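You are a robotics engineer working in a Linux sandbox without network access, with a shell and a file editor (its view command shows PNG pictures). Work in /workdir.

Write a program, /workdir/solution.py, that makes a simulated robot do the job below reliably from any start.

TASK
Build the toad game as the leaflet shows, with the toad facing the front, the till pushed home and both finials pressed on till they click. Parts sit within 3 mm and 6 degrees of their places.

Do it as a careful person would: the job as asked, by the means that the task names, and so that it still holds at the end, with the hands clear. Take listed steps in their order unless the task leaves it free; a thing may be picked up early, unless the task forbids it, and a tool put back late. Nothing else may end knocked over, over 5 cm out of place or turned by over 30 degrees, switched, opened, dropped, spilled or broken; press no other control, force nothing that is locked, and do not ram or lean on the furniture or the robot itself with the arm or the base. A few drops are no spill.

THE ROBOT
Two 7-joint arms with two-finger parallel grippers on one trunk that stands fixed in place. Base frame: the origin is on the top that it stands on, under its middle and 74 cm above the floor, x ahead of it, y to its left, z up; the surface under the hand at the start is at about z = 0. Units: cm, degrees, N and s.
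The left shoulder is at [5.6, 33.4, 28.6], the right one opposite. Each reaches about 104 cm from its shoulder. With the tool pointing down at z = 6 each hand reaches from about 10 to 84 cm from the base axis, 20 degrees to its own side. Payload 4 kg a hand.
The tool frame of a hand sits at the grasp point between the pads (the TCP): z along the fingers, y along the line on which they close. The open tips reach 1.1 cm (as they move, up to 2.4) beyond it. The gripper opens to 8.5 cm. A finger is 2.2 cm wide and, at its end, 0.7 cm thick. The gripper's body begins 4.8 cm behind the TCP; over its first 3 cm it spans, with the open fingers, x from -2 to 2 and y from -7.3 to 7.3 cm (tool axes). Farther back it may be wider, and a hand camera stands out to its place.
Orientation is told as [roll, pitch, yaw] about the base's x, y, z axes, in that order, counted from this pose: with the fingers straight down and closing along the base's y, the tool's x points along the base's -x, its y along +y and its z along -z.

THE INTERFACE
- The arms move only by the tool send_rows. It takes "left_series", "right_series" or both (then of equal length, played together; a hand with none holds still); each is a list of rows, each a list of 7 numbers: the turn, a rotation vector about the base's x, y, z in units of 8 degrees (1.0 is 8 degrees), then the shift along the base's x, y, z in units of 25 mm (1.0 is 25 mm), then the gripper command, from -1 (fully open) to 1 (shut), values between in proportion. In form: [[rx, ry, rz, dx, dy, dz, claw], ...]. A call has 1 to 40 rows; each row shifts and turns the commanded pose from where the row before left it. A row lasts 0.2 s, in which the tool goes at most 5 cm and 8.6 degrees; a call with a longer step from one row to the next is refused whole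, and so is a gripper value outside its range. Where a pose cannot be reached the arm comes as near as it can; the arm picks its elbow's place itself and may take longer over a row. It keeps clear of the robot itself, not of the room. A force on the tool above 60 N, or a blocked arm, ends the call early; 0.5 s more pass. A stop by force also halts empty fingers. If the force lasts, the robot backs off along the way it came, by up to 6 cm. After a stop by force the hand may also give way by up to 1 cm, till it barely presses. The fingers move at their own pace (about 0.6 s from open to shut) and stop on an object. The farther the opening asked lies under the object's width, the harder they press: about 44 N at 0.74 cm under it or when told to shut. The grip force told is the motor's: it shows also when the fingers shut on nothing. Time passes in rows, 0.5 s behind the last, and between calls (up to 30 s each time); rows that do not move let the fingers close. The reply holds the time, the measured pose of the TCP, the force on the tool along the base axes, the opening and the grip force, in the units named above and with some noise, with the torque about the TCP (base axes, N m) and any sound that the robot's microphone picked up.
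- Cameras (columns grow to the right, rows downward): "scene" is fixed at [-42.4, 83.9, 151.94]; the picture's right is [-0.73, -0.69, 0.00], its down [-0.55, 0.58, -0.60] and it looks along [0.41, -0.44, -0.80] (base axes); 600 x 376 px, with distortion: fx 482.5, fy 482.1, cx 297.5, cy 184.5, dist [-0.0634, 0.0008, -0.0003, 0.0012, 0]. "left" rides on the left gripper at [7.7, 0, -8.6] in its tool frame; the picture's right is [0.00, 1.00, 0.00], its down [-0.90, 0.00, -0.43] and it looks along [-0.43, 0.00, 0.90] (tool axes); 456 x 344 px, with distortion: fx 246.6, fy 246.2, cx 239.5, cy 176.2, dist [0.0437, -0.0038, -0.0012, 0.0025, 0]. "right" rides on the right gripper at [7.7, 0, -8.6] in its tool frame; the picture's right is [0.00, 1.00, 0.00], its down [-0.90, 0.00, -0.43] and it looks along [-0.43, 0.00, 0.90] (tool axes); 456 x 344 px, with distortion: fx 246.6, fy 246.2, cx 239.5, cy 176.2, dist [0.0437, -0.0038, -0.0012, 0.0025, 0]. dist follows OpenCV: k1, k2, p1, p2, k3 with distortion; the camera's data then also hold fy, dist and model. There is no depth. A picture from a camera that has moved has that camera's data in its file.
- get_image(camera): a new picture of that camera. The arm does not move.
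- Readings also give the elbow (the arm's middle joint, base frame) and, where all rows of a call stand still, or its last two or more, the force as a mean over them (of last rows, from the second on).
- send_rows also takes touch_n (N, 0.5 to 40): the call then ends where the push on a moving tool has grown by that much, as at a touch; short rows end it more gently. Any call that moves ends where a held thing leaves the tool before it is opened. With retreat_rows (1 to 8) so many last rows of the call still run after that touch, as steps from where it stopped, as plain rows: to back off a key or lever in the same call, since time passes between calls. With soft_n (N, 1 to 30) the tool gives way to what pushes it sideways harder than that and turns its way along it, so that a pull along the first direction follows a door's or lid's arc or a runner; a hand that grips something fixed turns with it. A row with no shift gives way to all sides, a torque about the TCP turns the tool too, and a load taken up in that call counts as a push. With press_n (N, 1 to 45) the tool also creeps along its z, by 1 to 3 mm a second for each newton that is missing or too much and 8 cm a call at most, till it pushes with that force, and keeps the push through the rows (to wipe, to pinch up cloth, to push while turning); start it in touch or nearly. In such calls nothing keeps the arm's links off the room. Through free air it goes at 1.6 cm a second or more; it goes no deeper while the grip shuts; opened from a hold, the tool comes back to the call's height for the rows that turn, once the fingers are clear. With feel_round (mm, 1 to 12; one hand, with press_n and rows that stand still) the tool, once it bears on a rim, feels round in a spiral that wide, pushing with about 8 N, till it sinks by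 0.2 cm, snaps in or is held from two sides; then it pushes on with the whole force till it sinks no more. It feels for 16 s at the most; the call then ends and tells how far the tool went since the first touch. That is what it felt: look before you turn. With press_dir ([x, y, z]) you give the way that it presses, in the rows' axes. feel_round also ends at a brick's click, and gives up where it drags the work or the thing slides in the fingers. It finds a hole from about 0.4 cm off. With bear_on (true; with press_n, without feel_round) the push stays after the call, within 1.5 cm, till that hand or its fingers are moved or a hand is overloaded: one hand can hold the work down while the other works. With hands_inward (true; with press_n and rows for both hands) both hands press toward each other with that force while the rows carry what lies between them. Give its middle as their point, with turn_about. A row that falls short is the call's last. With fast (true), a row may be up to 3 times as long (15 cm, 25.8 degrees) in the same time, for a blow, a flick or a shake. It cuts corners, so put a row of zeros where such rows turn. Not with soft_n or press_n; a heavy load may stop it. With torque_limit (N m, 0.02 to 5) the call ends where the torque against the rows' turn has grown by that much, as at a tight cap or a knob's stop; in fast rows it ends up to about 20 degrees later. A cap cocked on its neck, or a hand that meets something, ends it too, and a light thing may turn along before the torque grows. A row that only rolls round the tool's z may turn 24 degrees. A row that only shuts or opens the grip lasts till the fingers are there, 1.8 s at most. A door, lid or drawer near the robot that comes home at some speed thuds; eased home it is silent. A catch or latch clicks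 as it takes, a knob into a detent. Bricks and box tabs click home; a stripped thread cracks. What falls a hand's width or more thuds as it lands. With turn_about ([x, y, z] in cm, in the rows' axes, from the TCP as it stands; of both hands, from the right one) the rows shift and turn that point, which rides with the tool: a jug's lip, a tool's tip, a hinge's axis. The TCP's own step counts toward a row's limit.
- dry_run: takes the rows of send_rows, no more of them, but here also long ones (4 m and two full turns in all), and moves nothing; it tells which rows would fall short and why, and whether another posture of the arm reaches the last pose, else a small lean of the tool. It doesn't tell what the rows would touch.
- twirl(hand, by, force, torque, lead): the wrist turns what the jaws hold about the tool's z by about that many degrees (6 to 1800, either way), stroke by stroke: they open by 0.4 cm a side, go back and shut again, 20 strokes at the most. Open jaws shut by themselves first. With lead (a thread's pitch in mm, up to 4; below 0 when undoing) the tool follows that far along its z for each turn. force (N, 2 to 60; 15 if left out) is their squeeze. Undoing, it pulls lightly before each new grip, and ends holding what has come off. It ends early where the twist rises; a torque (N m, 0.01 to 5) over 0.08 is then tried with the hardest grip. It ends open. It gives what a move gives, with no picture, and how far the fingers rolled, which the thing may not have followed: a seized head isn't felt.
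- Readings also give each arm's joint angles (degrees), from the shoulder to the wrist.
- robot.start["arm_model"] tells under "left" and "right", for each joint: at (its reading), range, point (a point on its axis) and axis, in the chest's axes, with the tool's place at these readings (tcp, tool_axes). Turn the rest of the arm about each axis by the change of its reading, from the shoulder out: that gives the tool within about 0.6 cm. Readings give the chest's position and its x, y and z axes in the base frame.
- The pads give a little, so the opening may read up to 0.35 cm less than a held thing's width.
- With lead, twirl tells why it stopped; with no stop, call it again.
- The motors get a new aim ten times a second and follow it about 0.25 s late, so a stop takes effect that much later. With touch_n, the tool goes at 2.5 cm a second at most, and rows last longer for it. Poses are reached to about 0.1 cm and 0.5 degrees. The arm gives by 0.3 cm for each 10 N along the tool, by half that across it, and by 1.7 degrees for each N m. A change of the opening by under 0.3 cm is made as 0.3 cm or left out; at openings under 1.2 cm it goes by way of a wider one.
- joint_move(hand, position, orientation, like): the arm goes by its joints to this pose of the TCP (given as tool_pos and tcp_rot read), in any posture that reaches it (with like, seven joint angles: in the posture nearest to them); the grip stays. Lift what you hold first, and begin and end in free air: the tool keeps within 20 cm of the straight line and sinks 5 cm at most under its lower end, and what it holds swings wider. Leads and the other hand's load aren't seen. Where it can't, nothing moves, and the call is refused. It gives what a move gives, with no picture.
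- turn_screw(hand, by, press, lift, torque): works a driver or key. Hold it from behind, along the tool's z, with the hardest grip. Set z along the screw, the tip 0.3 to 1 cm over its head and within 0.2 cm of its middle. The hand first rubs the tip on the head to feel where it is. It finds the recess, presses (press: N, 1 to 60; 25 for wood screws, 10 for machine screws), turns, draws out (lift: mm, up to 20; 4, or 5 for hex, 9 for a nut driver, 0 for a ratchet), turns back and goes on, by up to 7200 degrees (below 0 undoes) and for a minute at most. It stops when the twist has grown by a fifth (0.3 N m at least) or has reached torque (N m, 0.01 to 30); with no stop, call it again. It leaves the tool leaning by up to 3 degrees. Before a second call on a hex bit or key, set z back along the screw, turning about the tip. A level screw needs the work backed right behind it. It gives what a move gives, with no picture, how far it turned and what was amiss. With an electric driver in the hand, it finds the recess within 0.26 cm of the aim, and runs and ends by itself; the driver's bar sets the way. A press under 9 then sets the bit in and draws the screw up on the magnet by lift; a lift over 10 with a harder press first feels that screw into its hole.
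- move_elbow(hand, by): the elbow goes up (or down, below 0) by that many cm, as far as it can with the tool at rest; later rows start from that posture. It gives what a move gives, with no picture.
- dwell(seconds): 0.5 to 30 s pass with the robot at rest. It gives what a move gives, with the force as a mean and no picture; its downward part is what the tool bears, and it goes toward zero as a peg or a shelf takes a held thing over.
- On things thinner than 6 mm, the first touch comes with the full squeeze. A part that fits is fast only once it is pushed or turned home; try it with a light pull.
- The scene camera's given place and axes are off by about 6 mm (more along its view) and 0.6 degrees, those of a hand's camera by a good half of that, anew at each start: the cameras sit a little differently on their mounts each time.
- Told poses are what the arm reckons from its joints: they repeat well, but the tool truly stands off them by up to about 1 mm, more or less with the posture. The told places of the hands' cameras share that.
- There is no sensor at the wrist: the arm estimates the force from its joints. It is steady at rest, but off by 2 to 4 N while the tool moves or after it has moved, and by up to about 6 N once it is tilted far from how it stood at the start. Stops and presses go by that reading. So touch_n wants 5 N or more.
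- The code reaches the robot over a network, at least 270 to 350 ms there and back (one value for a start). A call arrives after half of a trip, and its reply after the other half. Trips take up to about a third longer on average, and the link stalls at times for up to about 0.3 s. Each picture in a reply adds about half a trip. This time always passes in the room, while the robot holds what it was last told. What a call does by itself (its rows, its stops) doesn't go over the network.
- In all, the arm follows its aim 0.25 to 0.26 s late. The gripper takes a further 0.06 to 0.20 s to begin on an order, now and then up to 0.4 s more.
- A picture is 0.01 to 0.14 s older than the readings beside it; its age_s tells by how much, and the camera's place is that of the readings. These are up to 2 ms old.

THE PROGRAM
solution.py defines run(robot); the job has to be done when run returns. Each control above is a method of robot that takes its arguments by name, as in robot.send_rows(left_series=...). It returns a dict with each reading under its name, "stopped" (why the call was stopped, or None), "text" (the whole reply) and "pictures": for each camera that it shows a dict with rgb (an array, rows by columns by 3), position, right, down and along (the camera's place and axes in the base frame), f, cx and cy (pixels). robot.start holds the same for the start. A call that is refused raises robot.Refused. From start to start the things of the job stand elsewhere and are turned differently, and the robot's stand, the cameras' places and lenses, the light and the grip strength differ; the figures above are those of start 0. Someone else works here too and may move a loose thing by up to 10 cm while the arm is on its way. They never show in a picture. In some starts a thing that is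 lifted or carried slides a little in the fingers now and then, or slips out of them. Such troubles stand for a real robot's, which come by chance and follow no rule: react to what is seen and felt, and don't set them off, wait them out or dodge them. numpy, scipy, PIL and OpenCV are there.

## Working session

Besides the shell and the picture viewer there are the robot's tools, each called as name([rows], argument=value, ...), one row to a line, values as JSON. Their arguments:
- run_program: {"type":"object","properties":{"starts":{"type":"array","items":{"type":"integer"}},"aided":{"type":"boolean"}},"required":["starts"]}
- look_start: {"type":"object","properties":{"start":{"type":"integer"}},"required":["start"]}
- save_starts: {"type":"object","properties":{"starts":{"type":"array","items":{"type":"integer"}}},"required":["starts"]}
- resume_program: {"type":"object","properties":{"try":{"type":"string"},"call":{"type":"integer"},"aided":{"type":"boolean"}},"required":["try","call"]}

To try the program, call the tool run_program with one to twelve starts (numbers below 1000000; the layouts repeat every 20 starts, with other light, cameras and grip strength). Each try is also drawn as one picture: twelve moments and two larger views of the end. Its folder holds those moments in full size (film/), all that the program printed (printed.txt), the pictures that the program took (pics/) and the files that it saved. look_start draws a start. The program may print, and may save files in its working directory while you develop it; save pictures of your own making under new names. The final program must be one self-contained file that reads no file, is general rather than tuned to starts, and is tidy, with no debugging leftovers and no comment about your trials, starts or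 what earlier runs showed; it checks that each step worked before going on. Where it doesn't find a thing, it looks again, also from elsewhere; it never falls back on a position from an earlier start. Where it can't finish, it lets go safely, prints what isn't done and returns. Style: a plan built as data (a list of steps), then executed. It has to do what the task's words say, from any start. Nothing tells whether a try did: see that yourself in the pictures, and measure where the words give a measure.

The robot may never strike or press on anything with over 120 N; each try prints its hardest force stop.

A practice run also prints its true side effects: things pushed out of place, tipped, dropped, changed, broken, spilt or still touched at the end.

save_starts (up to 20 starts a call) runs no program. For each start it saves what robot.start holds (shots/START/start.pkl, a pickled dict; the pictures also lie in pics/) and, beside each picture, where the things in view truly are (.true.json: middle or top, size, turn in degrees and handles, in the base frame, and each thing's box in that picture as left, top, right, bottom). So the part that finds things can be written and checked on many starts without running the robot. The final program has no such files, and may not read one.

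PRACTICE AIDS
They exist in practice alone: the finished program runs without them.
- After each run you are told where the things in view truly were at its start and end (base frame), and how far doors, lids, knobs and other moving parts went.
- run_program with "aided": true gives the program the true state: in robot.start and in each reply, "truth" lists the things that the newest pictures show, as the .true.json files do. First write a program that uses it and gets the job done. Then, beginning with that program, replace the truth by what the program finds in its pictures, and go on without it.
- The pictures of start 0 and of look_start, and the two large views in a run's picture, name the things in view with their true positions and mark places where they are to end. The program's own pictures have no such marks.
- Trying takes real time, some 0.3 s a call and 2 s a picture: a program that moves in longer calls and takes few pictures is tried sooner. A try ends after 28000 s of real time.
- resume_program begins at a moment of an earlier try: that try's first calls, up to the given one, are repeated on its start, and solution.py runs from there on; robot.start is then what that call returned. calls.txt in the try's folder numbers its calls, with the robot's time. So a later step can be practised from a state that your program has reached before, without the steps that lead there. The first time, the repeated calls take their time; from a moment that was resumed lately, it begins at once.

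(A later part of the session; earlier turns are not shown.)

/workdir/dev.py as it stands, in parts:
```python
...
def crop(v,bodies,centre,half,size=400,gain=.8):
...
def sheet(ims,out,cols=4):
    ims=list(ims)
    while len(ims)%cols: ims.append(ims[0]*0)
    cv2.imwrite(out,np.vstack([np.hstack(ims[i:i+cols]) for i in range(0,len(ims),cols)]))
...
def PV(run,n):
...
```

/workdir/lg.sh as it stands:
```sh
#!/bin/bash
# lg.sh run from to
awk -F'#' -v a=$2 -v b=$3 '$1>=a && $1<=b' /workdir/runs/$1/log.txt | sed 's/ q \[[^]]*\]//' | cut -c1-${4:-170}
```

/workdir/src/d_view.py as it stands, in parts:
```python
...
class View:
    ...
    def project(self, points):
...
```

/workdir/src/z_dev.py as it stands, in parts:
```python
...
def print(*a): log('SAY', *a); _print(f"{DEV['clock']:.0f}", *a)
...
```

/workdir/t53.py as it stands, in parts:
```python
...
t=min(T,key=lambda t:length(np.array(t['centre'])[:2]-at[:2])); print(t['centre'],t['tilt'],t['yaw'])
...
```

```bash
cd /workdir && ./lg.sh 016_start52 698 935 230; cat t30.py
```

```text
698#353 l press<advance 2 [26.52 -10.07 24.06] e [0.03 -0.04 -0.06] 0.1 F [-2 1 -2] g 0.0 
698#353    advance ======== right side wall True 
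698#353 PICK finial right g [10] 2.4 rough cost 7.5 open 4.0 [37.3 -26.9 1.9] level lean 1
721#354 l transit<dev_transit 15 [33.01 49.94 35.99] e [-0.01 0.06 0.01] 0.4 F [-1 0 0] g 0.0 
725#355 r transit<dev_transit 14 [38.03 -26.98 11.99] e [0.04 -0.09 0.07] 0.3 F [-1 1 0] g 8.53 
725#356 LOOK 66 r pick_up<dev_pick 
725#356    measure finial refine<confirm [0.07 -0.03 0.00 0.00 0.00 0.36 0.00 0.00] sup 0.85
727#357 r set_fingers<pick_up 1 [38.07 -27.01 12.05] e [-0.02 -0.01 -0.03] 0.2 F [-1 1 1] g 4.0 
728#358 r close_in<pick_up 4 [38.18 -27.14 6.25] e [-0.03 0.05 0.02] 0.4 F [1 -0 1] g 4.0 
730#359 r feel<pick_up 5 [38.20 -27.09 4.09] e [-0.05 -0.00 -0.03] 0.3 F [-1 1 -0] g 4.0 
732#360 r set_fingers<pick_up 1 [38.18 -27.14 4.16] e [-0.01 0.05 -0.09] 0.1 F [-1 1 1] g 2.35 
733#361 r pick_up<dev_pick 4 [38.18 -27.12 6.63] e [-0.00 0.00 -0.01] 0.1 F [1 1 -1] g 2.35 
735#362 r pick_up<dev_pick 4 [38.17 -27.10 11.60] e [0.01 -0.02 0.02] 0.1 F [-1 1 -1] g 2.35 
750#363 r transit<dev_transit 13 [38.96 -0.83 13.92] e [0.04 0.02 0.08] 0.1 F [-1 0 -0] g 2.35 
751#364 r transit<dev_transit 2 [38.93 -0.86 7.46] e [0.07 0.05 0.02] 0.3 F [-1 1 1] g 2.35 
754#365 r feel<set_down 10 [39.00 -0.90 3.34] e [-0.00 0.09 -0.68] 0.2 F [-1 1 1] g 2.35 TOUCH
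755#366 r feel<set_down 2 [38.99 -0.90 3.34] e [0.01 0.09 -0.68] 0.2 F [-2 0 1] g 2.35 TOUCH
757#367 r set_fingers<release 1 [39.00 -0.90 3.34] e [-0.01 0.00 0.00] 0.0 F [-1 0 1] g 4.05 
758#368 r set_down<deliver 5 [38.93 -0.86 10.40] e [0.07 -0.04 -0.06] 0.1 F [-0 1 -0] g 4.05 
763#369 r transit<dev_transit 16 [38.98 -0.12 25.03] e [0.01 0.04 -0.03] 0.5 F [0 2 -0] g 8.47 
763#370 LOOK 67 r view<views_round 
768#371 r transit<dev_transit 21 [38.98 -0.07 24.99] e [0.01 -0.01 0.01] 0.3 F [0 2 2] g 8.47 
768#372 LOOK 68 r view<views_round 
768#372    find_parts till[23.2 -26.5 2.3]/0 finial[38.9 -32.1 1.9]/101 
774#373 r transit<dev_transit 21 [45.04 -0.01 24.98] e [-0.05 -0.07 0.02] 0.2 F [-0 1 0] g 8.47 
774#374 LOOK 69 r view<views_round 
780#375 r transit<dev_transit 21 [33.91 2.86 25.00] e [-0.12 0.06 0.00] 0.3 F [0 2 0] g 8.47 
780#376 LOOK 70 r view<views_round 
783#377 r transit<dev_transit 9 [39.07 5.94 24.97] e [-0.08 -0.02 0.03] 0.4 F [0 0 -0] g 8.47 
783#378 LOOK 71 r view<views_round 
789#379 r transit<dev_transit 25 [39.05 -6.04 24.99] e [-0.06 -0.04 0.01] 0.2 F [1 2 -1] g 8.47 
789#380 LOOK 72 r view<views_round 
789#380    find_parts till[23.2 -26.5 2.3]/0 finial[38.9 -32.1 1.9]/101 (4.6s)
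789#380 EXPLORED views 69 72 5s
789#380    advance ======== left finial False (35.8s)
789#380 PICK finial right g [17] 1.1 rough cost 8.0 open 2.7 [38.9 -32.1 1.9] level lean 11
800#381 r transit<dev_transit 11 [39.22 -31.09 13.09] e [-0.09 0.06 0.04] 0.3 F [0 1 -0] g 8.47 
800#382 LOOK 73 r pick_up<dev_pick 
800#382    measure finial refine<confirm [0.22 -0.04 0.00 0.00 0.00 -3.01 0.00 0.00] sup 0.45
802#383 r set_fingers<pick_up 1 [39.22 -31.06 13.08] e [-0.04 0.00 0.03] 0.2 F [0 1 -0] g 2.67 
804#384 r close_in<pick_up 5 [39.00 -32.35 6.21] e [-0.02 -0.01 0.02] 0.5 F [0 2 -0] g 2.67 
805#385 r close_in<pick_up 2 [38.99 -32.35 6.25] e [-0.01 -0.01 -0.02] 0.1 F [-2 2 2] g 2.67 
806#386 r feel<pick_up 2 [38.89 -32.58 5.30] e [0.05 0.04 -0.02] 0.2 F [-1 1 1] g 2.67 
808#387 r set_fingers<pick_up 1 [38.93 -32.49 5.38] e [-0.02 -0.07 -0.09] 0.2 F [-2 1 4] g 1.0 
810#388 r pick_up<dev_pick 4 [39.03 -32.05 7.78] e [0.01 -0.01 0.01] 0.2 F [-1 0 -0] g 1.0 
811#389 r pick_up<dev_pick 4 [38.96 -32.07 12.76] e [0.08 0.01 0.02] 0.2 F [-1 2 -1] g 1.0 
817#390 r transit<dev_transit 10 [38.61 0.11 8.69] e [-0.03 -0.09 0.02] 0.4 F [-1 0 0] g 1.0 
819#391 r feel<set_down 10 [38.61 0.06 6.19] e [-0.03 -0.04 -2.31] 0.3 F [1 1 -1] g 1.0 TOUCH
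820#392 r feel<set_down 5 [38.61 0.09 6.19] e [-0.03 -0.07 -2.31] 0.3 F [0 0 -0] g 1.0 TOUCH
822#393 r set_fingers<release 1 [38.61 0.10 6.18] e [0.00 -0.01 0.01] 0.0 F [0 1 -1] g 2.67 
823#394 r set_down<deliver 5 [40.02 0.07 13.08] e [-0.07 0.03 -0.02] 0.1 F [-1 2 -0] g 2.67 
827#395 r transit<dev_transit 13 [39.08 0.09 25.06] e [-0.05 -0.01 -0.06] 0.4 F [-0 1 -2] g 8.53 
827#396 LOOK 74 r view<views_round 
833#397 r transit<dev_transit 21 [39.07 0.07 24.98] e [-0.04 0.01 0.02] 0.2 F [-0 3 -0] g 8.53 
833#398 LOOK 75 r view<views_round 
833#398    find_parts till[23.2 -26.5 2.3]/0 finial[39.0 -0.0 1.6]/0 
833#398    measure finial refine<explore [-0.01 -0.01 0.00 0.00 0.00 -1.02 0.67 -0.15] sup 0.42
839#399 r transit<dev_transit 21 [44.99 0.05 25.03] e [0.04 0.03 -0.03] 0.3 F [-0 0 -1] g 8.53 
839#400 LOOK 76 r view<views_round 
844#401 r transit<dev_transit 21 [33.79 2.99 24.98] e [0.04 0.09 0.02] 0.1 F [1 2 -2] g 8.53 
844#402 LOOK 77 r view<views_round 
848#403 r transit<dev_transit 9 [39.06 5.99 24.95] e [-0.03 0.09 0.05] 0.3 F [0 -0 -0] g 8.53 
848#404 LOOK 78 r view<views_round 
854#405 r transit<dev_transit 25 [39.01 -5.92 24.94] e [0.02 -0.00 0.06] 0.3 F [-1 1 2] g 8.53 
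854#406 LOOK 79 r view<views_round 
854#406    find_parts till[23.2 -26.5 2.3]/0 finial[39.0 -0.0 1.6]/0 finial[39.0 0.2 1.1]/101 (6.1s)
854#406    measure finial refine<explore [-0.00 0.01 0.00 0.00 0.00 0.87 0.77 0.21] sup 0.41
854#406 EXPLORED views 76 79 7s
854#406 FOUND finial [38.9 0.2 1.1] tilt 101 level true [([38.8, -0.3, 1.1], 101, 57.0)]
854#406    advance ======== left finial False (12.5s)
854#406 PICK finial right g [15] 3.25 rough cost 8.1 open 4.8 [38.9 0.2 1.1] level lean 11
868#407 r transit<dev_transit 4 [40.90 0.11 10.93] e [-0.03 0.04 0.02] 0.4 F [0 0 -0] g 8.53 
868#408 LOOK 80 r pick_up<dev_pick 
868#408    measure finial refine<confirm [-0.34 0.38 0.00 0.00 0.00 3.65 0.00 0.00] sup 0.36
870#409 r set_fingers<pick_up 1 [40.90 0.10 10.99] e [-0.02 0.03 -0.05] 0.4 F [0 1 -0] g 4.85 
872#410 r close_in<pick_up 5 [39.37 0.62 4.96] e [0.00 -0.02 0.02] 0.6 F [0 2 -2] g 4.85 
873#411 r close_in<pick_up 2 [39.35 0.61 4.98] e [0.02 -0.01 0.00] 0.5 F [-0 2 1] g 4.85 
874#412 r close_in<pick_up 2 [39.36 0.62 4.95] e [0.01 -0.02 0.03] 0.5 F [0 1 0] g 4.85 
876#413 r close_in<pick_up 2 [39.39 0.63 4.96] e [-0.02 -0.03 0.02] 0.5 F [1 2 1] g 4.85 
877#414 r feel<pick_up 4 [39.05 0.61 3.11] e [-0.04 0.00 -0.01] 0.5 F [-0 2 1] g 4.85 
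878#415 r set_fingers<pick_up 1 [39.06 0.61 3.11] e [-0.03 0.00 -0.01] 0.5 F [0 2 1] g 3.25 
880#416 r pick_up<dev_pick 4 [39.53 0.57 5.53] e [-0.01 0.02 0.03] 0.5 F [-1 2 -0] g 3.25 
882#417 r pick_up<dev_pick 4 [39.53 0.54 10.61] e [-0.00 0.04 -0.06] 0.5 F [-1 1 -1] g 3.25 
886#418 r transit<dev_transit 3 [39.40 8.10 7.96] e [-0.00 -0.10 0.04] 0.4 F [0 3 -1] g 3.25 
887#419 r transit<dev_transit 1 [39.43 7.98 7.22] e [-0.03 0.02 0.02] 0.4 F [-1 2 2] g 3.25 
890#420 r feel<set_down 10 [39.45 8.01 2.68] e [-0.05 -0.01 -0.26] 0.4 F [0 2 4] g 3.25 
892#421 r set_fingers<release 1 [39.39 7.98 2.60] e [0.06 0.03 0.08] 0.1 F [-0 2 4] g 4.85 
893#422 r set_down<deliver 5 [40.77 7.93 9.33] e [-0.01 0.06 0.18] 0.2 F [-0 1 0] g 4.85 
897#423 r transit<dev_transit 13 [39.04 7.93 24.96] e [0.01 0.09 0.04] 0.3 F [1 0 -1] g 8.53 
897#424 LOOK 81 r view<views_round 
902#425 r transit<dev_transit 21 [39.07 8.01 24.84] e [-0.02 0.01 0.16] 0.2 F [-2 1 1] g 8.53 
902#426 LOOK 82 r view<views_round 
902#426    gone finial False [0.35 1.93] 
902#426    find_parts till[23.2 -26.5 2.3]/0 finial[39.0 -0.0 1.6]/0 finial[39.2 7.7 1.6]/0 
902#426    measure finial refine<explore [0.01 0.04 0.00 0.00 0.00 4.01 0.28 -0.10] sup 0.42
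902#426    advance ======== left finial False (9.8s)
902#426 PICK finial right g [0] 2.4  cost 1.4 open 4.0 [39.0 -0.0 1.6] level lean 0
911#427 r transit<dev_transit 14 [39.02 -0.16 16.02] e [0.01 0.12 -0.02] 0.5 F [0 2 0] g 8.53 
912#428 r transit<dev_transit 2 [39.06 -0.10 10.59] e [-0.03 0.06 0.03] 0.4 F [1 1 0] g 8.53 
912#429 LOOK 83 r pick_up<dev_pick 
912#429    gone finial False [0.30 1.00] 
912#429    measure finial refine<confirm [-0.12 -0.32 0.00 0.00 0.00 -1.47 0.00 0.00] sup 0.10
912#429 SAY left finial: a part isn't where it was seen
915#430 r transit<dev_transit 10 [44.92 -0.37 25.08] e [-0.01 0.01 -0.08] 0.2 F [-1 1 0] g 8.53 
915#431 LOOK 84 r view<views_round 
921#432 r transit<dev_transit 21 [33.83 2.60 24.98] e [-0.11 0.04 0.02] 0.3 F [1 1 0] g 8.53 
921#433 LOOK 85 r view<views_round 
924#434 r transit<dev_transit 9 [38.86 5.64 24.99] e [0.05 0.00 0.01] 0.2 F [0 0 -1] g 8.53 
924#435 LOOK 86 r view<views_round 
930#436 r transit<dev_transit 25 [38.95 -6.38 25.00] e [-0.04 0.02 0.00] 0.3 F [-0 1 1] g 8.53 
930#437 LOOK 87 r view<views_round 
930#437    find_parts till[23.2 -26.5 2.3]/0 finial[39.2 7.7 1.6]/0 (6.4s)
930#437 EXPLORED views 84 87 7s
from dev import *
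L=eval(sys.argv[1]); ov=len(sys.argv)<3
ims=[]
for r,n in L:
    v=PV(r if isinstance(r,str) else f'014_start{r}',n); v.name=f'{r}:{n}'; ims.append(full(v,None if ov else [],z=1.4))
sheet(ims,'tmp/a.png',2)
```

```bash
cd /workdir && ./lg.sh 016_start42 665 714 330
```

```text
666#354 l feel<height 10 [15.27 6.70 20.63] e [0.02 -0.02 -0.66] 0.2 F [0 2 1] g 0.0 TOUCH
668#355 l feel<height 2 [15.27 6.66 20.63] e [0.02 0.02 -0.66] 0.1 F [0 1 1] g 0.0 TOUCH
670#356 l press<press 6 press_n=25 [15.27 6.62 20.59] e [0.00 0.04 0.04] 0.3 F [-1 7 25] g 0.0 
671#357 l press<press 2 [15.27 6.68 20.70] e [0.00 -0.04 0.96] 0.0 F [0 1 0] g 0.0 
672#358 l feel<height 2 [15.30 6.63 20.63] e [-0.01 0.05 -0.66] 0.1 F [1 1 1] g 0.0 TOUCH
673#359 l feel<height 2 [15.30 6.63 20.63] e [-0.01 0.05 -0.66] 0.1 F [1 1 2] g 0.0 TOUCH
675#360 l press<press 6 press_n=45 [15.30 6.37 20.55] e [0.00 0.26 0.08] 0.7 F [2 7 45] g 0.0 
677#361 l press<press 2 [15.21 6.67 20.61] e [0.07 -0.29 1.59] 0.7 F [-0 -0 1] g 0.0 
678#362 l feel<height 2 [15.20 6.70 20.60] e [0.09 -0.02 -0.63] 0.1 F [-1 1 1] g 0.0 TOUCH
679#363 l press<advance 2 [15.18 6.72 22.10] e [0.02 -0.02 0.00] 0.1 F [-0 0 0] g 0.0 
680#364 l press<advance 1 [15.16 6.70 24.00] e [0.03 0.01 0.00] 0.1 F [1 1 -0] g 0.0 
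680#364    advance ======== right finial True 
680#364 PICK till right g [1] 1.6  cost 5.1 open 3.2 [22.8 -12.2 2.3] level lean 8
692#366 l transit<dev_transit 49 [32.90 49.84 35.85] e [0.10 0.16 0.15] 0.7 F [0 1 0] g 0.0 
696#367 r transit<dev_transit 12 [18.91 -12.02 12.05] e [0.13 -0.05 0.03] 0.4 F [0 1 0] g 8.52 
696#368 LOOK 60 r pick_up<dev_pick 
696#368    measure till refine<confirm [0.02 0.10 0.00 0.00 0.00 -0.32 0.00 0.00] sup 0.44
697#369 r set_fingers<pick_up 1 [18.96 -12.01 12.10] e [0.01 -0.03 -0.04] 0.5 F [0 1 0] g 3.28 
699#370 r close_in<pick_up 4 [18.99 -11.94 6.86] e [0.06 -0.01 0.03] 0.6 F [0 0 1] g 3.28 
700#371 r close_in<pick_up 2 [19.09 -11.99 6.93] e [-0.04 0.04 -0.04] 0.4 F [0 2 -1] g 3.28 
702#372 r feel<pick_up 6 [19.06 -11.97 4.03] e [-0.01 0.02 0.05] 0.2 F [0 1 -1] g 3.28 
704#373 r set_fingers<pick_up 1 [19.05 -11.97 4.04] e [0.01 0.01 0.01] 0.4 F [-0 0 0] g 1.6 
705#374 r pick_up<dev_pick 4 [19.05 -11.92 6.59] e [0.00 -0.04 -0.04] 0.3 F [1 1 0] g 1.6 
707#375 r pick_up<dev_pick 4 [19.11 -11.96 11.58] e [-0.06 0.02 -0.01] 0.3 F [0 1 -2] g 1.6 
707#376 LOOK 61 r deliver<advance true-est [-0.16 -0.08 0.08] tilt 0/0.3 yaw -92.0/-91.9
707#376    held till moved [-0.08 0.00 0.17] [0.0 -0.1 -0.1] sup 0.63 true-est [-0.13 -0.07 -0.12] tilt 0/0.2 yaw -92.0/-91.9
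712#377 r transit<dev_transit 17 [21.53 17.24 21.94] e [1.32 15.39 0.06] 28.9 F [0 -1 -3] g 1.6  right hand out of reach, approached as far as the arm can: row 13 (row 13: the arm would meet the other arm; short by 1.7 cm and 3.0 degrees)
713#378 r transit<dev_transit 4 [21.53 17.19 21.95] e [0.00 0.05 12.05] 0.1 F [0 -1 -3] g 1.6  right hand out of reach, approached as far as the arm can: row 1 (row 1: the arm would meet the other arm; short by 3.0 cm and 0.0 degrees)
713#379 SAY till: it found no way there; nothing moved
713#380 LOOK 62 r deliver<advance true-est [-0.14 0.07 -0.12] tilt 1/1.8 yaw -146.0/-145.5
713#380    held till moved [-0.00 -0.00 -0.00] [-0.0 -0.1 0.2] sup 0.61 true-est [-0.16 0.07 -0.15] tilt 1/1.6 yaw -146.0/-145.8
```

```bash
cd /workdir && cat dev.py t53.py && python t30.py "[('016_start52',n) for n in (67,68,69,72,80,83)]" x
```

```text
import os,pickle,glob,json,sys,time
def load(*mods):
    for m in mods: exec(compile(open(f'/workdir/src/{m}.py').read(),m,'exec'),globals())
load('a_base','b_shape','c_models','c2_parts','d_view','e_scene','k_kin','l_arm','m_plan')
def pose_of(d,side):
    T=shift(d[side+'_tool_pos']); T[:3,:3]=Rotation.from_euler('xyz',d[side+'_tcp_rot'],degrees=True).as_matrix(); return T@DOWN
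CAMS={}
def VW(run,n,cal=None):
    d=pickle.load(open(f'{run}/{n}.pkl','rb')); side,p=list(d['pictures'].items())[0]
    st=int(run.split('start')[-1])
    if (st,side) not in CAMS:
        f=f'{run}/start.pkl' if os.path.exists(f'{run}/start.pkl') else f'/workdir/shots/{st}/start.pkl'
        s0=pickle.load(open(f,'rb')); CAMS[st,side]=Camera(s0['pictures'][side],pose_of(s0,side))
    if cal is not None: CAMS[st,side].error=cal
    v=View(p,CAMS[st,side],d['last'][side+'_finger_gap'] if 'last' in d else 8.5)
    v.rgb=p['rgb']; v.name=n; v.side=side; return v
def contour(shape,pose,v,outer=False):
    e=shape.edges; eye=apply(inv(pose),v.pose[:3,3]); r=unit(eye-e.points)
    a=(r*e.first).sum(1); b=(r*e.second).sum(1); k=np.flatnonzero(a*b<0)
    k=k[shape.entry(eye,e.points[k])[0]>1-.05/length(eye-e.points[k])]
    return k
def crop(v,bodies,centre,half,size=400,gain=.8):
    uv=v.project(np.array(centre,float)); h=half*246/apply(inv(v.pose),centre)[2]
    z=size/2/h; M=np.array([[z,0,size/2-z*uv[0]],[0,z,size/2-z*uv[1]]])
    im=cv2.warpAffine(v.rgb,M,(size,size),flags=cv2.INTER_CUBIC)[...,::-1]
    im=np.ascontiguousarray((255*np.clip(im/max(1,np.percentile(im,99.8)),0,1)**gain).astype(np.uint8))
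    for sh,T in bodies:
        for p in v.project(apply(T,sh.edges.points[contour(sh,T,v)]))@M[:,:2].T+M[:,2]:
            cv2.circle(im,tuple(np.int32(p*8)),9,(255,40,0),-1,cv2.LINE_AA,3)
    cv2.putText(im,getattr(v,'name',''),(3,12),0,.45,(0,255,255),1); return im
def sheet(ims,out,cols=4):
    ims=list(ims)
    while len(ims)%cols: ims.append(ims[0]*0)
    cv2.imwrite(out,np.vstack([np.hstack(ims[i:i+cols]) for i in range(0,len(ims),cols)]))
SH={'toad game cabinet':CABINET,'back wall':BACK_WALL,'side wall':SIDE_WALL,'brass toad':TOAD,'brass mill':MILL,'brass bridge':BRIDGE,'score till':TILL,'brass finial':FINIAL,'toad game leaflet':LEAFLET,'brass parts board':BOARD}
def truth_bodies(things):
    out=[]
    for t in things:
        n=t['name']; sh=SH.get(n,RACK); R=turn(Z,t['yaw']+(90 if 'rack' in n else 0))
        if 'finial' in n and t['tilt']>30: R=None
        if R is None: out.append((n,None,shift(t['centre']))); continue
        out.append((n,sh,shift(t['centre'])@R@shift(-sh.middle)))
    return out
def layout(s):
    th=[]
    for f in sorted(glob.glob(f'/workdir/shots/{s%20}/pics/*.true.json')):
        for t in json.load(open(f))['things']:
            if not any(u['name']==t['name'] and u['centre']==t['centre'] for u in th): th.append(t)
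    return th
COL=dict(table=(40,60,110),wood=(120,170,220),brass=(0,255,255),cream=(220,255,220),green=(0,170,0),red=(60,0,255),paper=(255,200,200))
def classes(v):
    return np.uint8(np.clip(sum(v.chance[c][...,None]*np.array(k) for c,k in COL.items())*(.5+.5*v.open[...,None]),0,255))
class Fake:
    def __init__(s,st): s.start=pickle.load(open(f'/workdir/shots/{st}/start.pkl','rb'))
def true_scene(s):
    sc=Scene()
    for t in layout(s):
        n=t['name']; R=turn(Z,t['yaw']+(90 if 'rack' in n else 0))
        k=[k for k in [*FURNISHING.values(),*KINDS.values()] if k.name in n.replace('toad game','').replace('wall board','')][0]
        if 'finial' in n and t['tilt']>30: R=turn(Z,t['yaw']+90)@turn(X,t['tilt'])
        T=shift(t['centre'])@R@shift(-k.shape.middle)
        if 'finial' in n and t['tilt']>30: T=shift(0,0,(0.8 if t['centre'][2]>1.6 else 0)-lowest(k.shape,T))@T
        if k.name in FURNISHING: sc.furnishing[k.name]=Thing(k,T)
        else: sc.loose.append(Thing(k,T))
    return sc

ALLK={**FURNISHING,**KINDS}
def PV(run,n):
    d=pickle.load(open(f'/workdir/runs/{run}/v{n:03d}.pkl','rb'))
    c=Camera.__new__(Camera); c.mount,c.error,c.cream=d['mount'],d['error'],d['cream']
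    v=View(d['picture'],c,d['gap'],d.get('reading')); v.rgb=d['picture']['rgb']; v.name=str(n); v.d=d
    sc=Scene()
    for k,T in d['things']:
        if k in FURNISHING: sc.furnishing[k]=Thing(ALLK[k],T)
        else: sc.loose.append(Thing(ALLK[k],T))
    sc.fitted={(f[0] if len(f)>2 else i):Fitted(ALLK[f[-2]],f[-1],sc.furnishing['cabinet']) for i,f in enumerate(d['fitted'])}
    v.scene=sc; return v
def full(v,bodies=None,z=1.5,gain=.8):
    im=cv2.resize(v.rgb,None,fx=z,fy=z,interpolation=cv2.INTER_CUBIC)[...,::-1]
    im=np.ascontiguousarray((255*np.clip(im/max(1,np.percentile(im,99.8)),0,1)**gain).astype(np.uint8))
    for sh,T in (v.scene.bodies() if bodies is None else bodies):
        P=apply(T,sh.edges.points[contour(sh,T,v)]); P=P[(P-v.eye)@v.pose[:3,2]>1]
        for p in (v.project(P)+.5)*z-.5:
            cv2.circle(im,tuple(np.int32(p*8)),9,(255,40,0),-1,cv2.LINE_AA,3)
    cv2.putText(im,v.name,(3,14),0,.55,(0,255,255),1); return im
from dev import *
run=sys.argv[1]; ns=eval(sys.argv[2]); kind=KINDS[sys.argv[3]]
V=[PV(run,n) for n in ns]; sc=V[-1].scene
T=[t for t in V[-1].d['truth'] if kind.name in t['name'].replace('toad game','')]
at=np.array(eval(sys.argv[4])) if len(sys.argv)>4 else None
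t=min(T,key=lambda t:length(np.array(t['centre'])[:2]-at[:2])); print(t['centre'],t['tilt'],t['yaw'])
sc.loose=[p for p in sc.loose if not (p.kind is kind and length(p.middle[:2]-at[:2])<12)]
spots=sc.spots(V,kind.colours[0],at); print([s[1].round(1) for s in spots])
G=[]
for spot in spots[:2]:
    for pose in resting_poses(kind,V,*spot):
        g=sc.guess(Thing(kind,pose),V); G.append(g); print('rest',g.part.middle.round(2),round(slope(g.part.pose[:3,2])),round(g.merit,2),round(g.support,2))
t0=time.time()
H=[sc.guess(Thing(kind,pose,False),V) for pose in tumbled_poses(kind,V,*spots[0])]
for g in H: print('tumb',g.part.middle.round(2),round(slope(g.part.pose[:3,2])),round(g.merit,2),round(g.support,2))
print(time.time()-t0)
ims=[]
for L in G,H:
    if L: g=max(L,key=lambda g:g.merit); ims+=[crop(v,[Body(*g.part)],t['centre'],kind.shape.radius*1.6,320) for v in V]
sheet(ims,'tmp/a.png',len(V))
```

View /workdir/tmp/a.png

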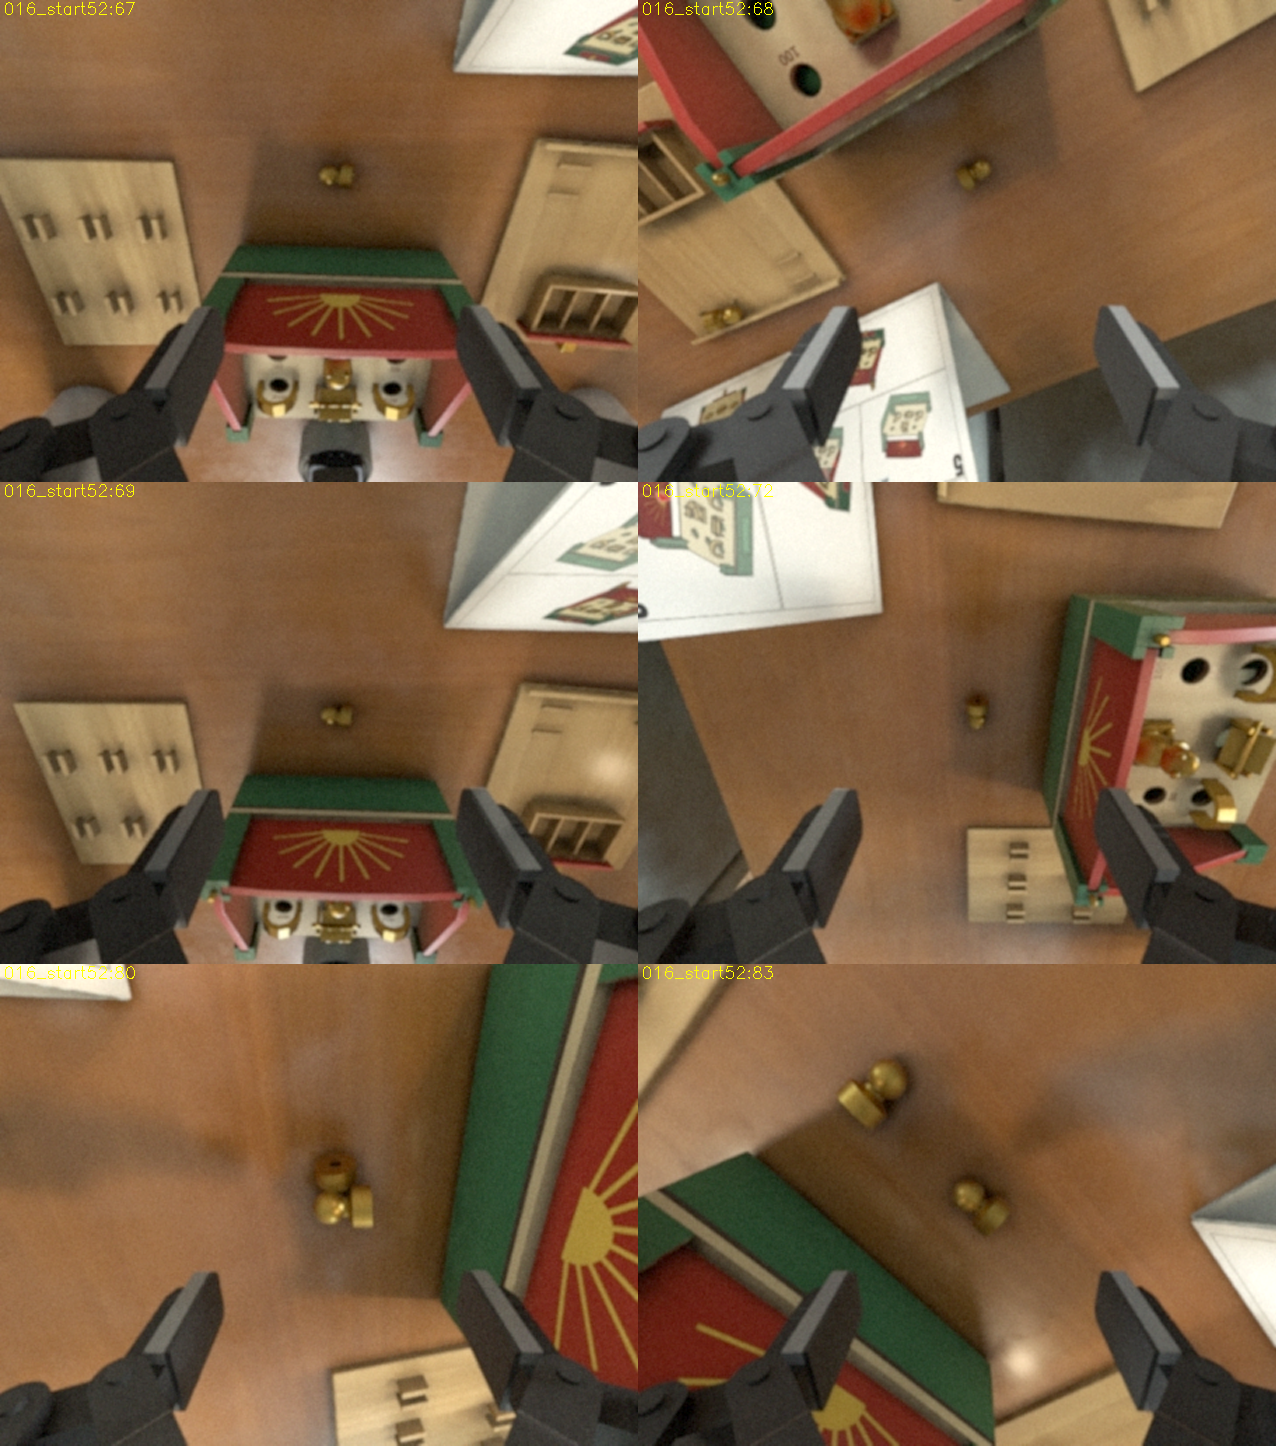

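```bash
cd /workdir && export OMP_NUM_THREADS=1 && python t53.py 016_start52 "range(69,73)" finial "(39,0,0)"; cat > t60.py <<'E'
from dev import *
L=eval(sys.argv[1]); ims=[]
for r,n,at in L:
    v=PV(r,n); a=crop(v,[],at,4,300); rgb=v.rgb
    v.rgb=np.uint8(255*np.dstack([v.chance['table'],v.chance['brass'],v.chance['wood']])); b=crop(v,[],at,4,300,1)
    uv=v.project(np.array(at,float)).astype(int); t=(v.tones-v.camera.cream)
    print(n,v.camera.cream.round(2),'part',np.median(t[uv[1]-3:uv[1]+4,uv[0]-3:uv[0]+4].reshape(-1,2),0).round(2),'around',[np.median(t[uv[1]+dy-3:uv[1]+dy+4,uv[0]+dx-3:uv[0]+dx+4].reshape(-1,2),0).round(2) for dx,dy in((30,0),(-30,0),(0,30),(0,-30))])
    ims+=[a,b]
sheet(ims,'tmp/b.png',4)
E
python t60.py "[('016_start52',n,(38.9,-0.3,1.1)) for n in (67,68,69,70,71,72,80,83)]"
```

```text
[38.8, 0.0, 1.1] 101 72.0
[array([38.8, -0.2,  0. ])]
rest [38.77 -0.26  1.62] 0 0.62 0.26
rest [38.76 -0.04  1.08] 101 1.16 0.31
tumb [ 3.846e+01 -2.000e-02  1.070e+00] 106 0.99 0.29
tumb [ 3.869e+01 -3.000e-02  1.040e+00] 103 0.55 0.21
tumb [ 3.87e+01 -3.00e-02  1.04e+00] 101 0.58 0.22
tumb [38.76 -0.04  1.13] 98 0.62 0.23
tumb [3.877e+01 1.000e-02 1.080e+00] 99 0.81 0.26
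tumb [38.73 -0.05  1.04] 101 0.54 0.21
tumb [ 3.875e+01 -2.000e-02  1.120e+00] 98 0.7 0.24
tumb [38.46 -0.06  1.09] 108 0.7 0.24
4.935023307800293
67 [ 0.24 -0.77] part [ 0.42 -1.14] around [array([ 0.62, -0.14], dtype=float32), array([ 0.57, -0.16], dtype=float32), array([ 0.7 , -0.49], dtype=float32), array([ 0.91, -0.74], dtype=float32)]
68 [ 0.24 -0.77] part [ 0.51 -1.24] around [array([ 0.61, -0.14], dtype=float32), array([ 0.56, -0.09], dtype=float32), array([ 0.68, -0.13], dtype=float32), array([ 0.69, -0.51], dtype=float32)]
69 [ 0.24 -0.77] part [ 0.4  -1.16] around [array([ 0.76, -0.55], dtype=float32), array([ 0.62, -0.24], dtype=float32), array([ 0.64, -0.52], dtype=float32), array([ 0.72, -0.29], dtype=float32)]
70 [ 0.24 -0.77] part [ 0.51 -1.22] around [array([ 0.63, -0.14], dtype=float32), array([0.33, 0.23], dtype=float32), array([ 0.63, -0.1 ], dtype=float32), array([0.44, 0.05], dtype=float32)]
71 [ 0.24 -0.77] part [ 0.51 -1.14] around [array([ 0.74, -0.28], dtype=float32), array([ 0.58, -0.22], dtype=float32), array([ 0.72, -0.44], dtype=float32), array([ 0.66, -0.39], dtype=float32)]
72 [ 0.24 -0.77] part [ 0.34 -1.05] around [array([ 0.45, -0.  ], dtype=float32), array([ 0.74, -0.22], dtype=float32), array([ 0.5 , -0.05], dtype=float32), array([ 0.62, -0.12], dtype=float32)]
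80 [ 0.24 -0.77] part [ 0.55 -1.2 ] around [array([ 0.51, -0.13], dtype=float32), array([0.51, 0.03], dtype=float32), array([ 0.48, -0.04], dtype=float32), array([ 0.87, -0.66], dtype=float32)]
83 [ 0.24 -0.77] part [ 0.54 -1.25] around [array([ 0.79, -0.56], dtype=float32), array([ 0.68, -0.52], dtype=float32), array([ 0.6 , -0.36], dtype=float32), array([ 0.8 , -0.61], dtype=float32)]
```

View /workdir/tmp/b.png

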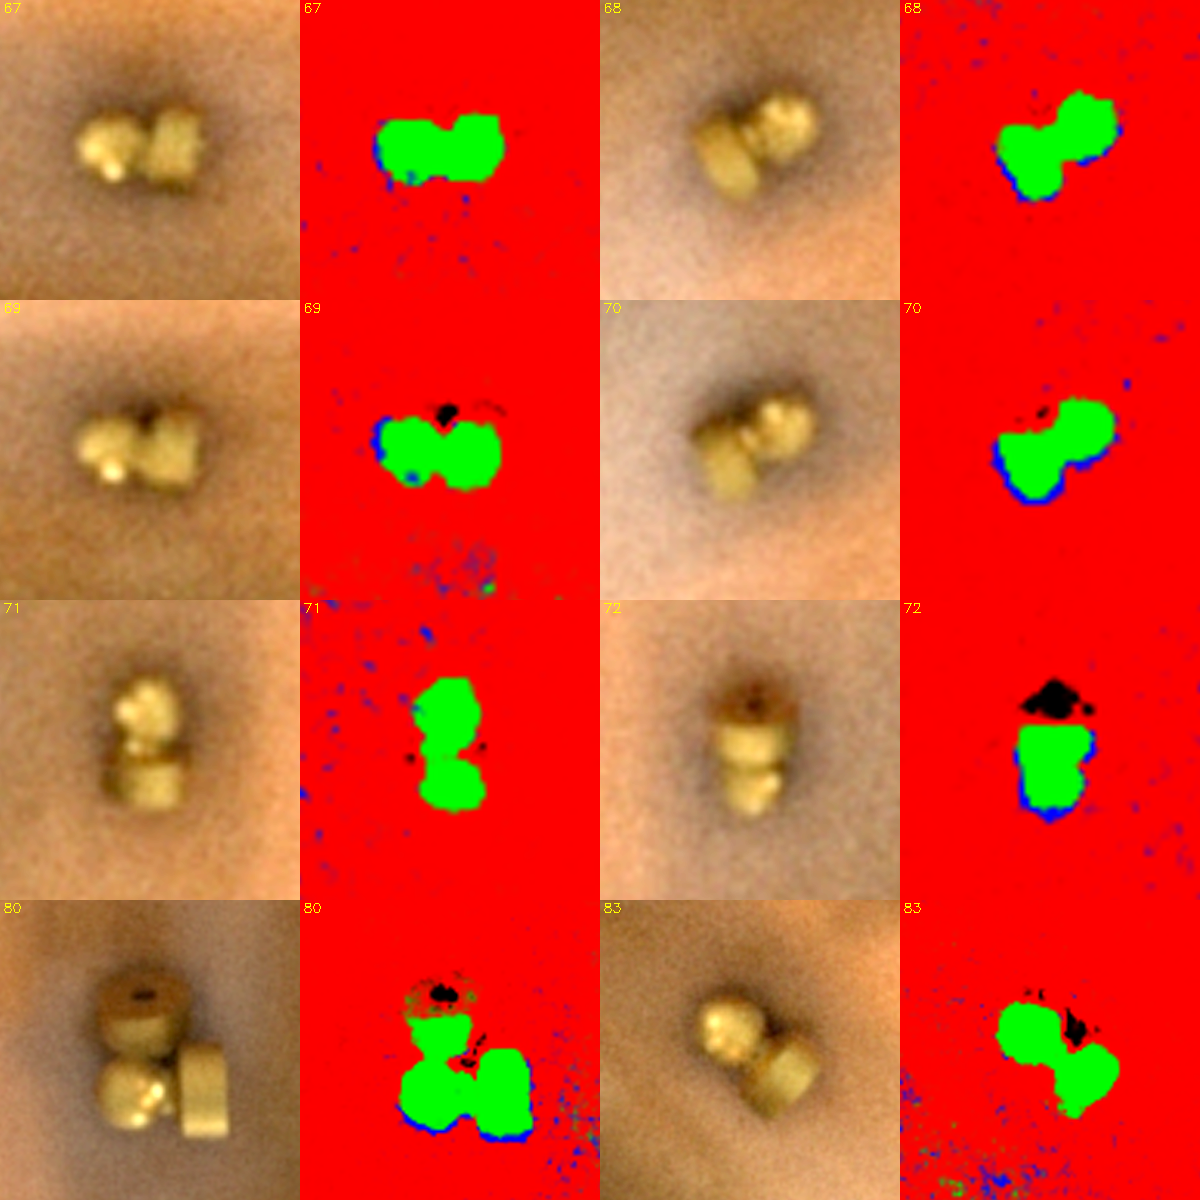

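View /workdir/tmp/a.png

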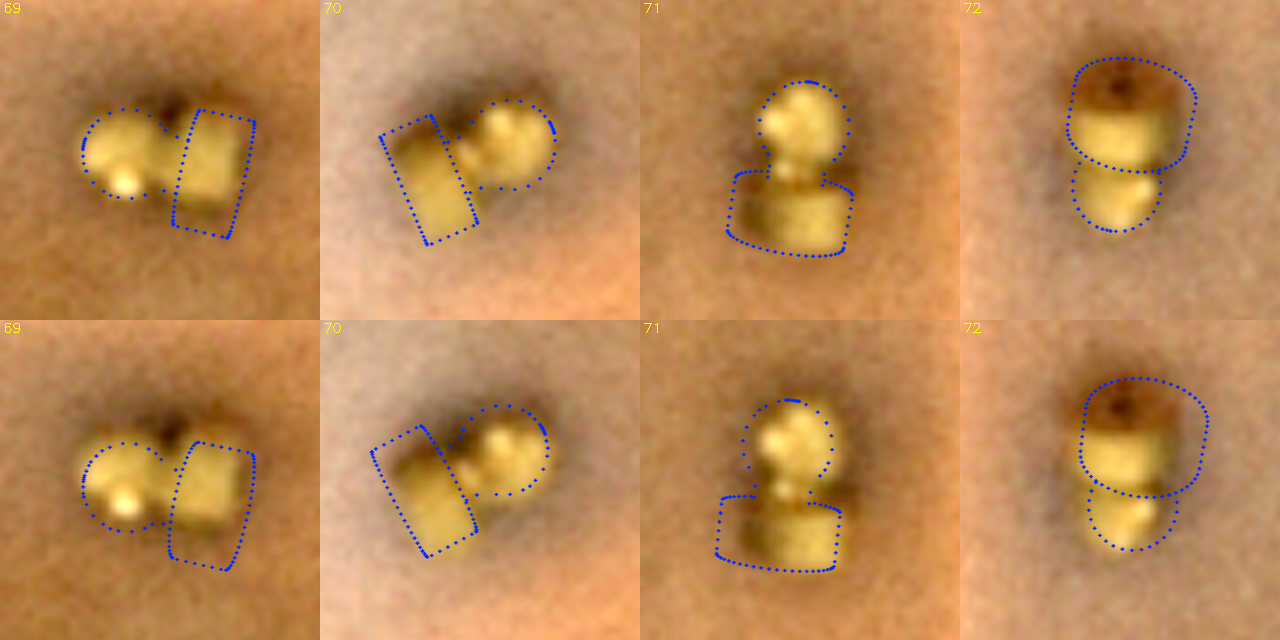

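```bash
cd /workdir && for s in 43 47 49 55 59 46 50 45 48 51; do echo "== $s"; grep -E "PICK|FOUND|SAY|DROP|offset" runs/016_start$s/log.txt | grep -vE "PICK (toad|back wall|side wall)" | cut -c1-150 | sed 's/ level//; s/ lean 0//'; done | grep -v "offset.* 0\.[01]" | head -150
```

```text
== 43
115#49 PICK mill right g [0] 5.4  cost 1.2 open 7.0 [42.6 -11.1 1.9]
163#77 PICK bridge right g [1] 1.4  cost 1.3 open 3.0 [36.9 -18.3 2.7]
210#107 PICK bridge right g [1] 1.4  cost 1.2 open 3.0 [35.3 -25.6 2.7]
483#254 PICK finial right g [0] 2.4  cost 2.8 open 4.0 [43.1 -24.0 2.4]
562#297 PICK finial right g [2] 2.4 rough cost 5.4 open 4.0 [41.8 -18.1 1.9] lean 43
607#318 PICK finial right g [1] 2.4  cost 1.6 open 4.0 [39.6 -36.4 1.6]
678#359 PICK till right g [0] 1.6  cost 1.4 open 3.2 [26.0 -15.6 2.3]
770#402 SAY The toad game is built.
== 47
144#51 PICK mill right g [2] 5.4  cost 2.5 open 6.0 [42.5 -16.0 1.9]
192#79 PICK bridge right g [0] 1.4  cost 1.5 open 3.0 [36.5 -22.6 2.7]
212#89 SAY left bridge: the bridge slipped out of the fingers
231#97 FOUND bridge [37.9 -18.0 2.7] tilt 0 true [([37.9, -18.1, 2.7], 0, -116.0)]
231#97 PICK bridge right g [1] 1.4  cost 1.5 open 3.0 [37.9 -18.0 2.7]
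275#121 PICK bridge right g [5] 1.4  cost 1.5 open 3.0 [29.4 -30.1 2.7] lean 15
546#267 PICK finial right g [0] 2.4  cost 2.1 open 4.0 [43.0 -28.9 2.4]
624#310 PICK finial right g [16] 1.1 rough cost 7.9 open 2.7 [43.8 -21.4 1.9] lean 11
651#320 SAY right finial: the finial slipped out of the fingers
669#328 FOUND finial [50.5 -44.4 1.1] tilt 101 true [([50.5, -44.4, 1.1], 101, -160.0)]
669#328 PICK finial right g [10] 2.4 rough cost 6.8 open 4.0 [50.5 -44.4 1.1] lean 1
720#346 PICK finial right g [4] 2.4 rough cost 4.7 open 4.0 [38.7 -40.5 1.1] lean 36
764#366 PICK finial right g [0] 2.4  cost 1.0 open 4.0 [39.8 -41.2 1.6]
829#406 PICK till right g [1] 1.6  cost 3.2 open 3.2 [28.0 -21.9 2.3] lean 8
926#457    offset mill 0.21 
938#459 SAY The toad game is built.
== 49
133#51 PICK mill right g [0] 5.4  cost 1.0 open 7.0 [37.5 -16.0 1.9]
180#81 PICK bridge right g [0] 1.4  cost 1.0 open 3.0 [33.4 -23.2 2.7]
233#113 PICK bridge right g [1] 1.4  cost 1.1 open 3.0 [31.7 -28.4 2.7]
496#257 PICK finial right g [5] 2.4 rough cost 6.7 open 4.0 [37.7 -30.7 1.9] lean 36
527#271 SAY left finial: the fingers didn't get hold of the finial
545#279 FOUND finial [37.9 -30.4 1.9] tilt 101 true [([38.0, -30.4, 1.9], 99, 17.0)]
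545#279 PICK finial right g [4] 2.4 rough cost 5.6 open 3.4 [37.9 -30.4 1.9] lean 36
590#297 PICK finial right g [0] 2.4  cost 1.4 open 4.0 [39.6 -41.0 1.6]
660#337 PICK finial right g [10] 2.4 rough cost 6.6 open 4.0 [37.5 -26.4 1.9] lean 1
685#349 SAY right finial: the finial slipped out of the fingers
702#357 FOUND finial [38.4 -23.5 1.9] tilt 101 true [([38.3, -23.4, 1.9], 101, 51.0)]
702#357 PICK finial right g [5] 2.4 rough cost 6.4 open 2.7 [38.4 -23.5 1.9] lean 36
753#379 PICK finial right g [5] 2.4 rough cost 6.4 open 2.7 [38.3 -23.5 1.9] lean 36
800#400 PICK finial right g [1] 2.4  cost 1.4 open 4.0 [39.3 -40.4 1.6]
867#437 PICK till right g [6] 3.7 rough cost 3.0 open 5.3 [23.1 -22.0 2.3] lean 15
916#458 PICK till right g [0] 1.6  cost 1.4 open 3.2 [39.0 -40.0 1.5]
1008#499 SAY The toad game is built.
== 55
146#58 PICK mill right g [0] 5.4  cost 1.0 open 7.0 [43.1 -17.5 1.9]
201#89 PICK bridge right g [0] 1.4  cost 1.1 open 3.0 [37.3 -24.7 2.7]
242#116 PICK bridge right g [1] 1.4  cost 1.0 open 3.0 [37.3 -29.9 2.7]
498#261 PICK finial right g [1] 2.4  cost 2.7 open 4.0 [43.6 -26.0 2.4]
563#301 PICK finial right g [14] 3.25 rough cost 7.4 open 4.8 [45.0 -32.2 1.9] lean 11
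604#320 PICK finial right g [5] 2.4 rough cost 4.8 open 4.0 [39.1 -40.0 1.1] lean 36
651#339 PICK finial right g [0] 2.4  cost 1.4 open 4.0 [39.3 -40.4 1.6]
715#376 PICK till right g [5] 3.7 rough cost 3.1 open 5.3 [26.9 -24.4 2.3] lean 15
763#397 PICK till right g [0] 1.6  cost 1.4 open 3.2 [39.0 -39.8 1.5]
856#441    offset bridge 0.21 
861#442 SAY The toad game is built.
== 59
151#53 PICK mill right g [1] 5.4  cost 1.9 open 6.0 [43.2 -26.4 1.9]
197#81 PICK bridge right g [0] 1.4  cost 1.6 open 2.0 [37.2 -33.4 2.7]
243#107 PICK bridge right g [0] 1.4  cost 1.0 open 3.0 [37.3 -36.8 2.7]
526#256 PICK finial right g [4] 2.4 rough cost 6.3 open 4.0 [42.7 -50.0 1.1] lean 36
591#280 PICK finial right g [1] 2.4  cost 1.0 open 4.0 [38.9 -48.7 1.6]
659#320 PICK finial right g [5] 2.4 rough cost 6.7 open 4.0 [42.6 -32.8 1.9] lean 36
710#342 PICK finial right g [0] 2.4  cost 1.0 open 4.0 [39.2 -16.3 1.6]
781#385 PICK till right g [5] 3.7 rough cost 3.9 open 5.3 [28.5 -31.8 2.3] lean 15
823#404 PICK till right g [1] 1.6  cost 2.2 open 3.2 [38.9 -16.0 1.5] lean 8
912#446    offset mill 0.26 
912#446    offset bridge 0.26 
912#446    offset till 0.28 
934#455    offset mill 0.21 
934#455    offset bridge 0.35 
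934#455    offset till 0.32 
956#465    offset mill 0.26 
956#465    offset till 0.26 
979#475    offset bridge 0.23 
979#475    offset till 0.31 
1002#485    offset bridge 0.38 
1002#485    offset till 0.28 
1024#494    offset mill 0.28 
1024#494    offset bridge 0.24 
1024#494    offset till 0.29 
1046#503    offset mill 0.22 
1046#503    offset bridge 0.25 
1046#503    offset till 0.28 
1068#512    offset mill 0.28 
1068#512    offset bridge 0.21 
1068#512    offset till 0.29 
1090#521    offset mill 0.21 
1090#521    offset till 0.29 
1113#531    offset mill 0.24 
1113#531    offset bridge 0.20 
1113#531    offset till 0.29 
1136#540    offset mill 0.23 
1136#540    offset bridge 0.30 
1136#540    offset till 0.31 
1163#547 SAY The toad game is built.
== 46
121#50 PICK mill right g [1] 5.4  cost 1.6 open 7.0 [44.1 -17.4 1.9]
167#78 PICK bridge right g [7] 1.4  cost 3.6 open 2.0 [37.7 -24.0 2.7]
215#107 PICK bridge right g [0] 1.4  cost 1.6 open 3.0 [37.0 -27.0 2.7]
242#122 SAY right bridge: the fingers didn't get hold of the bridge
258#130 FOUND bridge [36.7 -27.0 2.7] tilt 0 true [([36.6, -27.1, 2.7], 0, -176.0)]
258#130 PICK bridge right g [1] 1.4  cost 1.8 open 3.0 [36.7 -27.0 2.7]
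295#147 SAY right bridge: the fingers didn't get hold of the bridge
316#155 FOUND bridge [37.1 -27.0 2.7] tilt 0 true [([37.0, -27.0, 2.7], 0, -176.0)]
316#155 PICK bridge right g [0] 1.4  cost 3.6 open 3.0 [37.1 -27.0 2.7]
615#314 PICK finial right g [1] 2.4  cost 2.3 open 4.0 [43.9 -25.9 2.4]
680#352 PICK finial right g [0] 2.4  cost 1.1 open 4.0 [43.5 -30.4 2.4]
788#412 PICK till right g [1] 1.6  cost 3.3 open 3.2 [29.2 -22.0 2.3] lean 8
877#453 SAY The toad game is built.
== 50
145#55 PICK mill right g [1] 5.4  cost 1.2 open 7.0 [41.9 -21.8 1.9]
195#88 PICK bridge right g [0] 1.4  cost 1.2 open 3.0 [36.9 -29.6 2.7]
245#116 PICK bridge right g [1] 1.4  cost 1.2 open 3.0 [37.7 -34.8 2.7]
534#268 PICK finial right g [0] 2.4  cost 2.0 open 4.0 [44.2 -34.5 2.4]
603#311 PICK finial right g [0] 2.4  cost 1.0 open 4.0 [43.6 -30.1 2.4]
670#352 PICK till right g [8] 3.7 rough cost 4.3 open 5.3 [28.4 -29.7 2.3]
682#358 SAY till: a part isn't where it was seen
712#368 FOUND till [28.9 -26.7 2.3] tilt 0 true [([28.7, -26.7, 2.3], 0, -83.0)]
712#368 PICK till right g [1] 1.6  cost 3.6 open 3.2 [28.9 -26.7 2.3] lean 8
800#408    offset bridge 0.59 
800#408    offset till 0.30 
808#412    offset till 0.31 
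829#420 FOUND bridge [25.7 4.3 8.3] tilt 0 true [([25.6, 4.2, 8.3], 0, -6.0)]
854#430    offset till 0.31 
875#439    offset till 0.21 
880#440 SAY The toad game is built.
== 45
139#52 PICK mill right g [0] 5.4  cost 1.5 open 7.0 [37.5 -11.0 1.9]
187#81 PICK bridge right g [1] 1.4  cost 1.5 open 3.0 [33.5 -18.5 2.7]
235#109 PICK bridge right g [0] 1.4  cost 1.4 open 3.0 [31.7 -23.4 2.7]
517#257 PICK finial right g [0] 2.4  cost 2.4 open 3.4 [38.0 -24.1 2.4]
544#269 SAY left finial: the fingers didn't get hold of the finial
561#277 FOUND finial [38.0 -24.0 2.4] tilt 0 true [([38.0, -24.0, 2.4], 0, -90.0)]
561#277 PICK finial right g [1] 2.4  cost 1.5 open 4.0 [38.1 -19.5 2.4]
626#314 PICK finial right g [0] 2.4  cost 1.0 open 4.0 [38.0 -24.0 2.4]
688#353 PICK till right g [1] 1.6  cost 4.4 open 3.2 [23.0 -17.0 2.3] lean 8
707#364 SAY till: the fingers didn't get hold of the till
724#372 FOUND till [28.0 -18.8 2.3] tilt 0 true [([28.0, -18.9, 2.3], 0, -92.0)]
724#372 PICK till right g [1] 1.6  cost 3.0 open 3.2 [28.0 -18.8 2.3] lean 8
828#421 SAY The toad game is built.
== 48
137#56 PICK mill right g [1] 5.4  cost 1.3 open 7.0 [41.8 -16.9 1.9]
183#84 PICK bridge right g [0] 1.4  cost 1.6 open 3.0 [35.9 -24.0 2.7]
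230#111 PICK bridge right g [0] 1.4  cost 1.1 open 3.0 [35.9 -29.2 2.7]
507#265 PICK finial right g [0] 2.4  cost 3.1 open 4.0 [42.2 -25.4 2.4]
537#278 SAY left finial: the fingers didn't get hold of the finial
554#286 FOUND finial [42.2 -25.4 2.4] tilt 0 true [([42.2, -25.5, 2.4], 0, -91.0)]
554#286 PICK finial right g [1] 2.4  cost 2.0 open 4.0 [42.2 -25.4 2.4]
580#297 SAY left finial: the fingers didn't get hold of the finial
```

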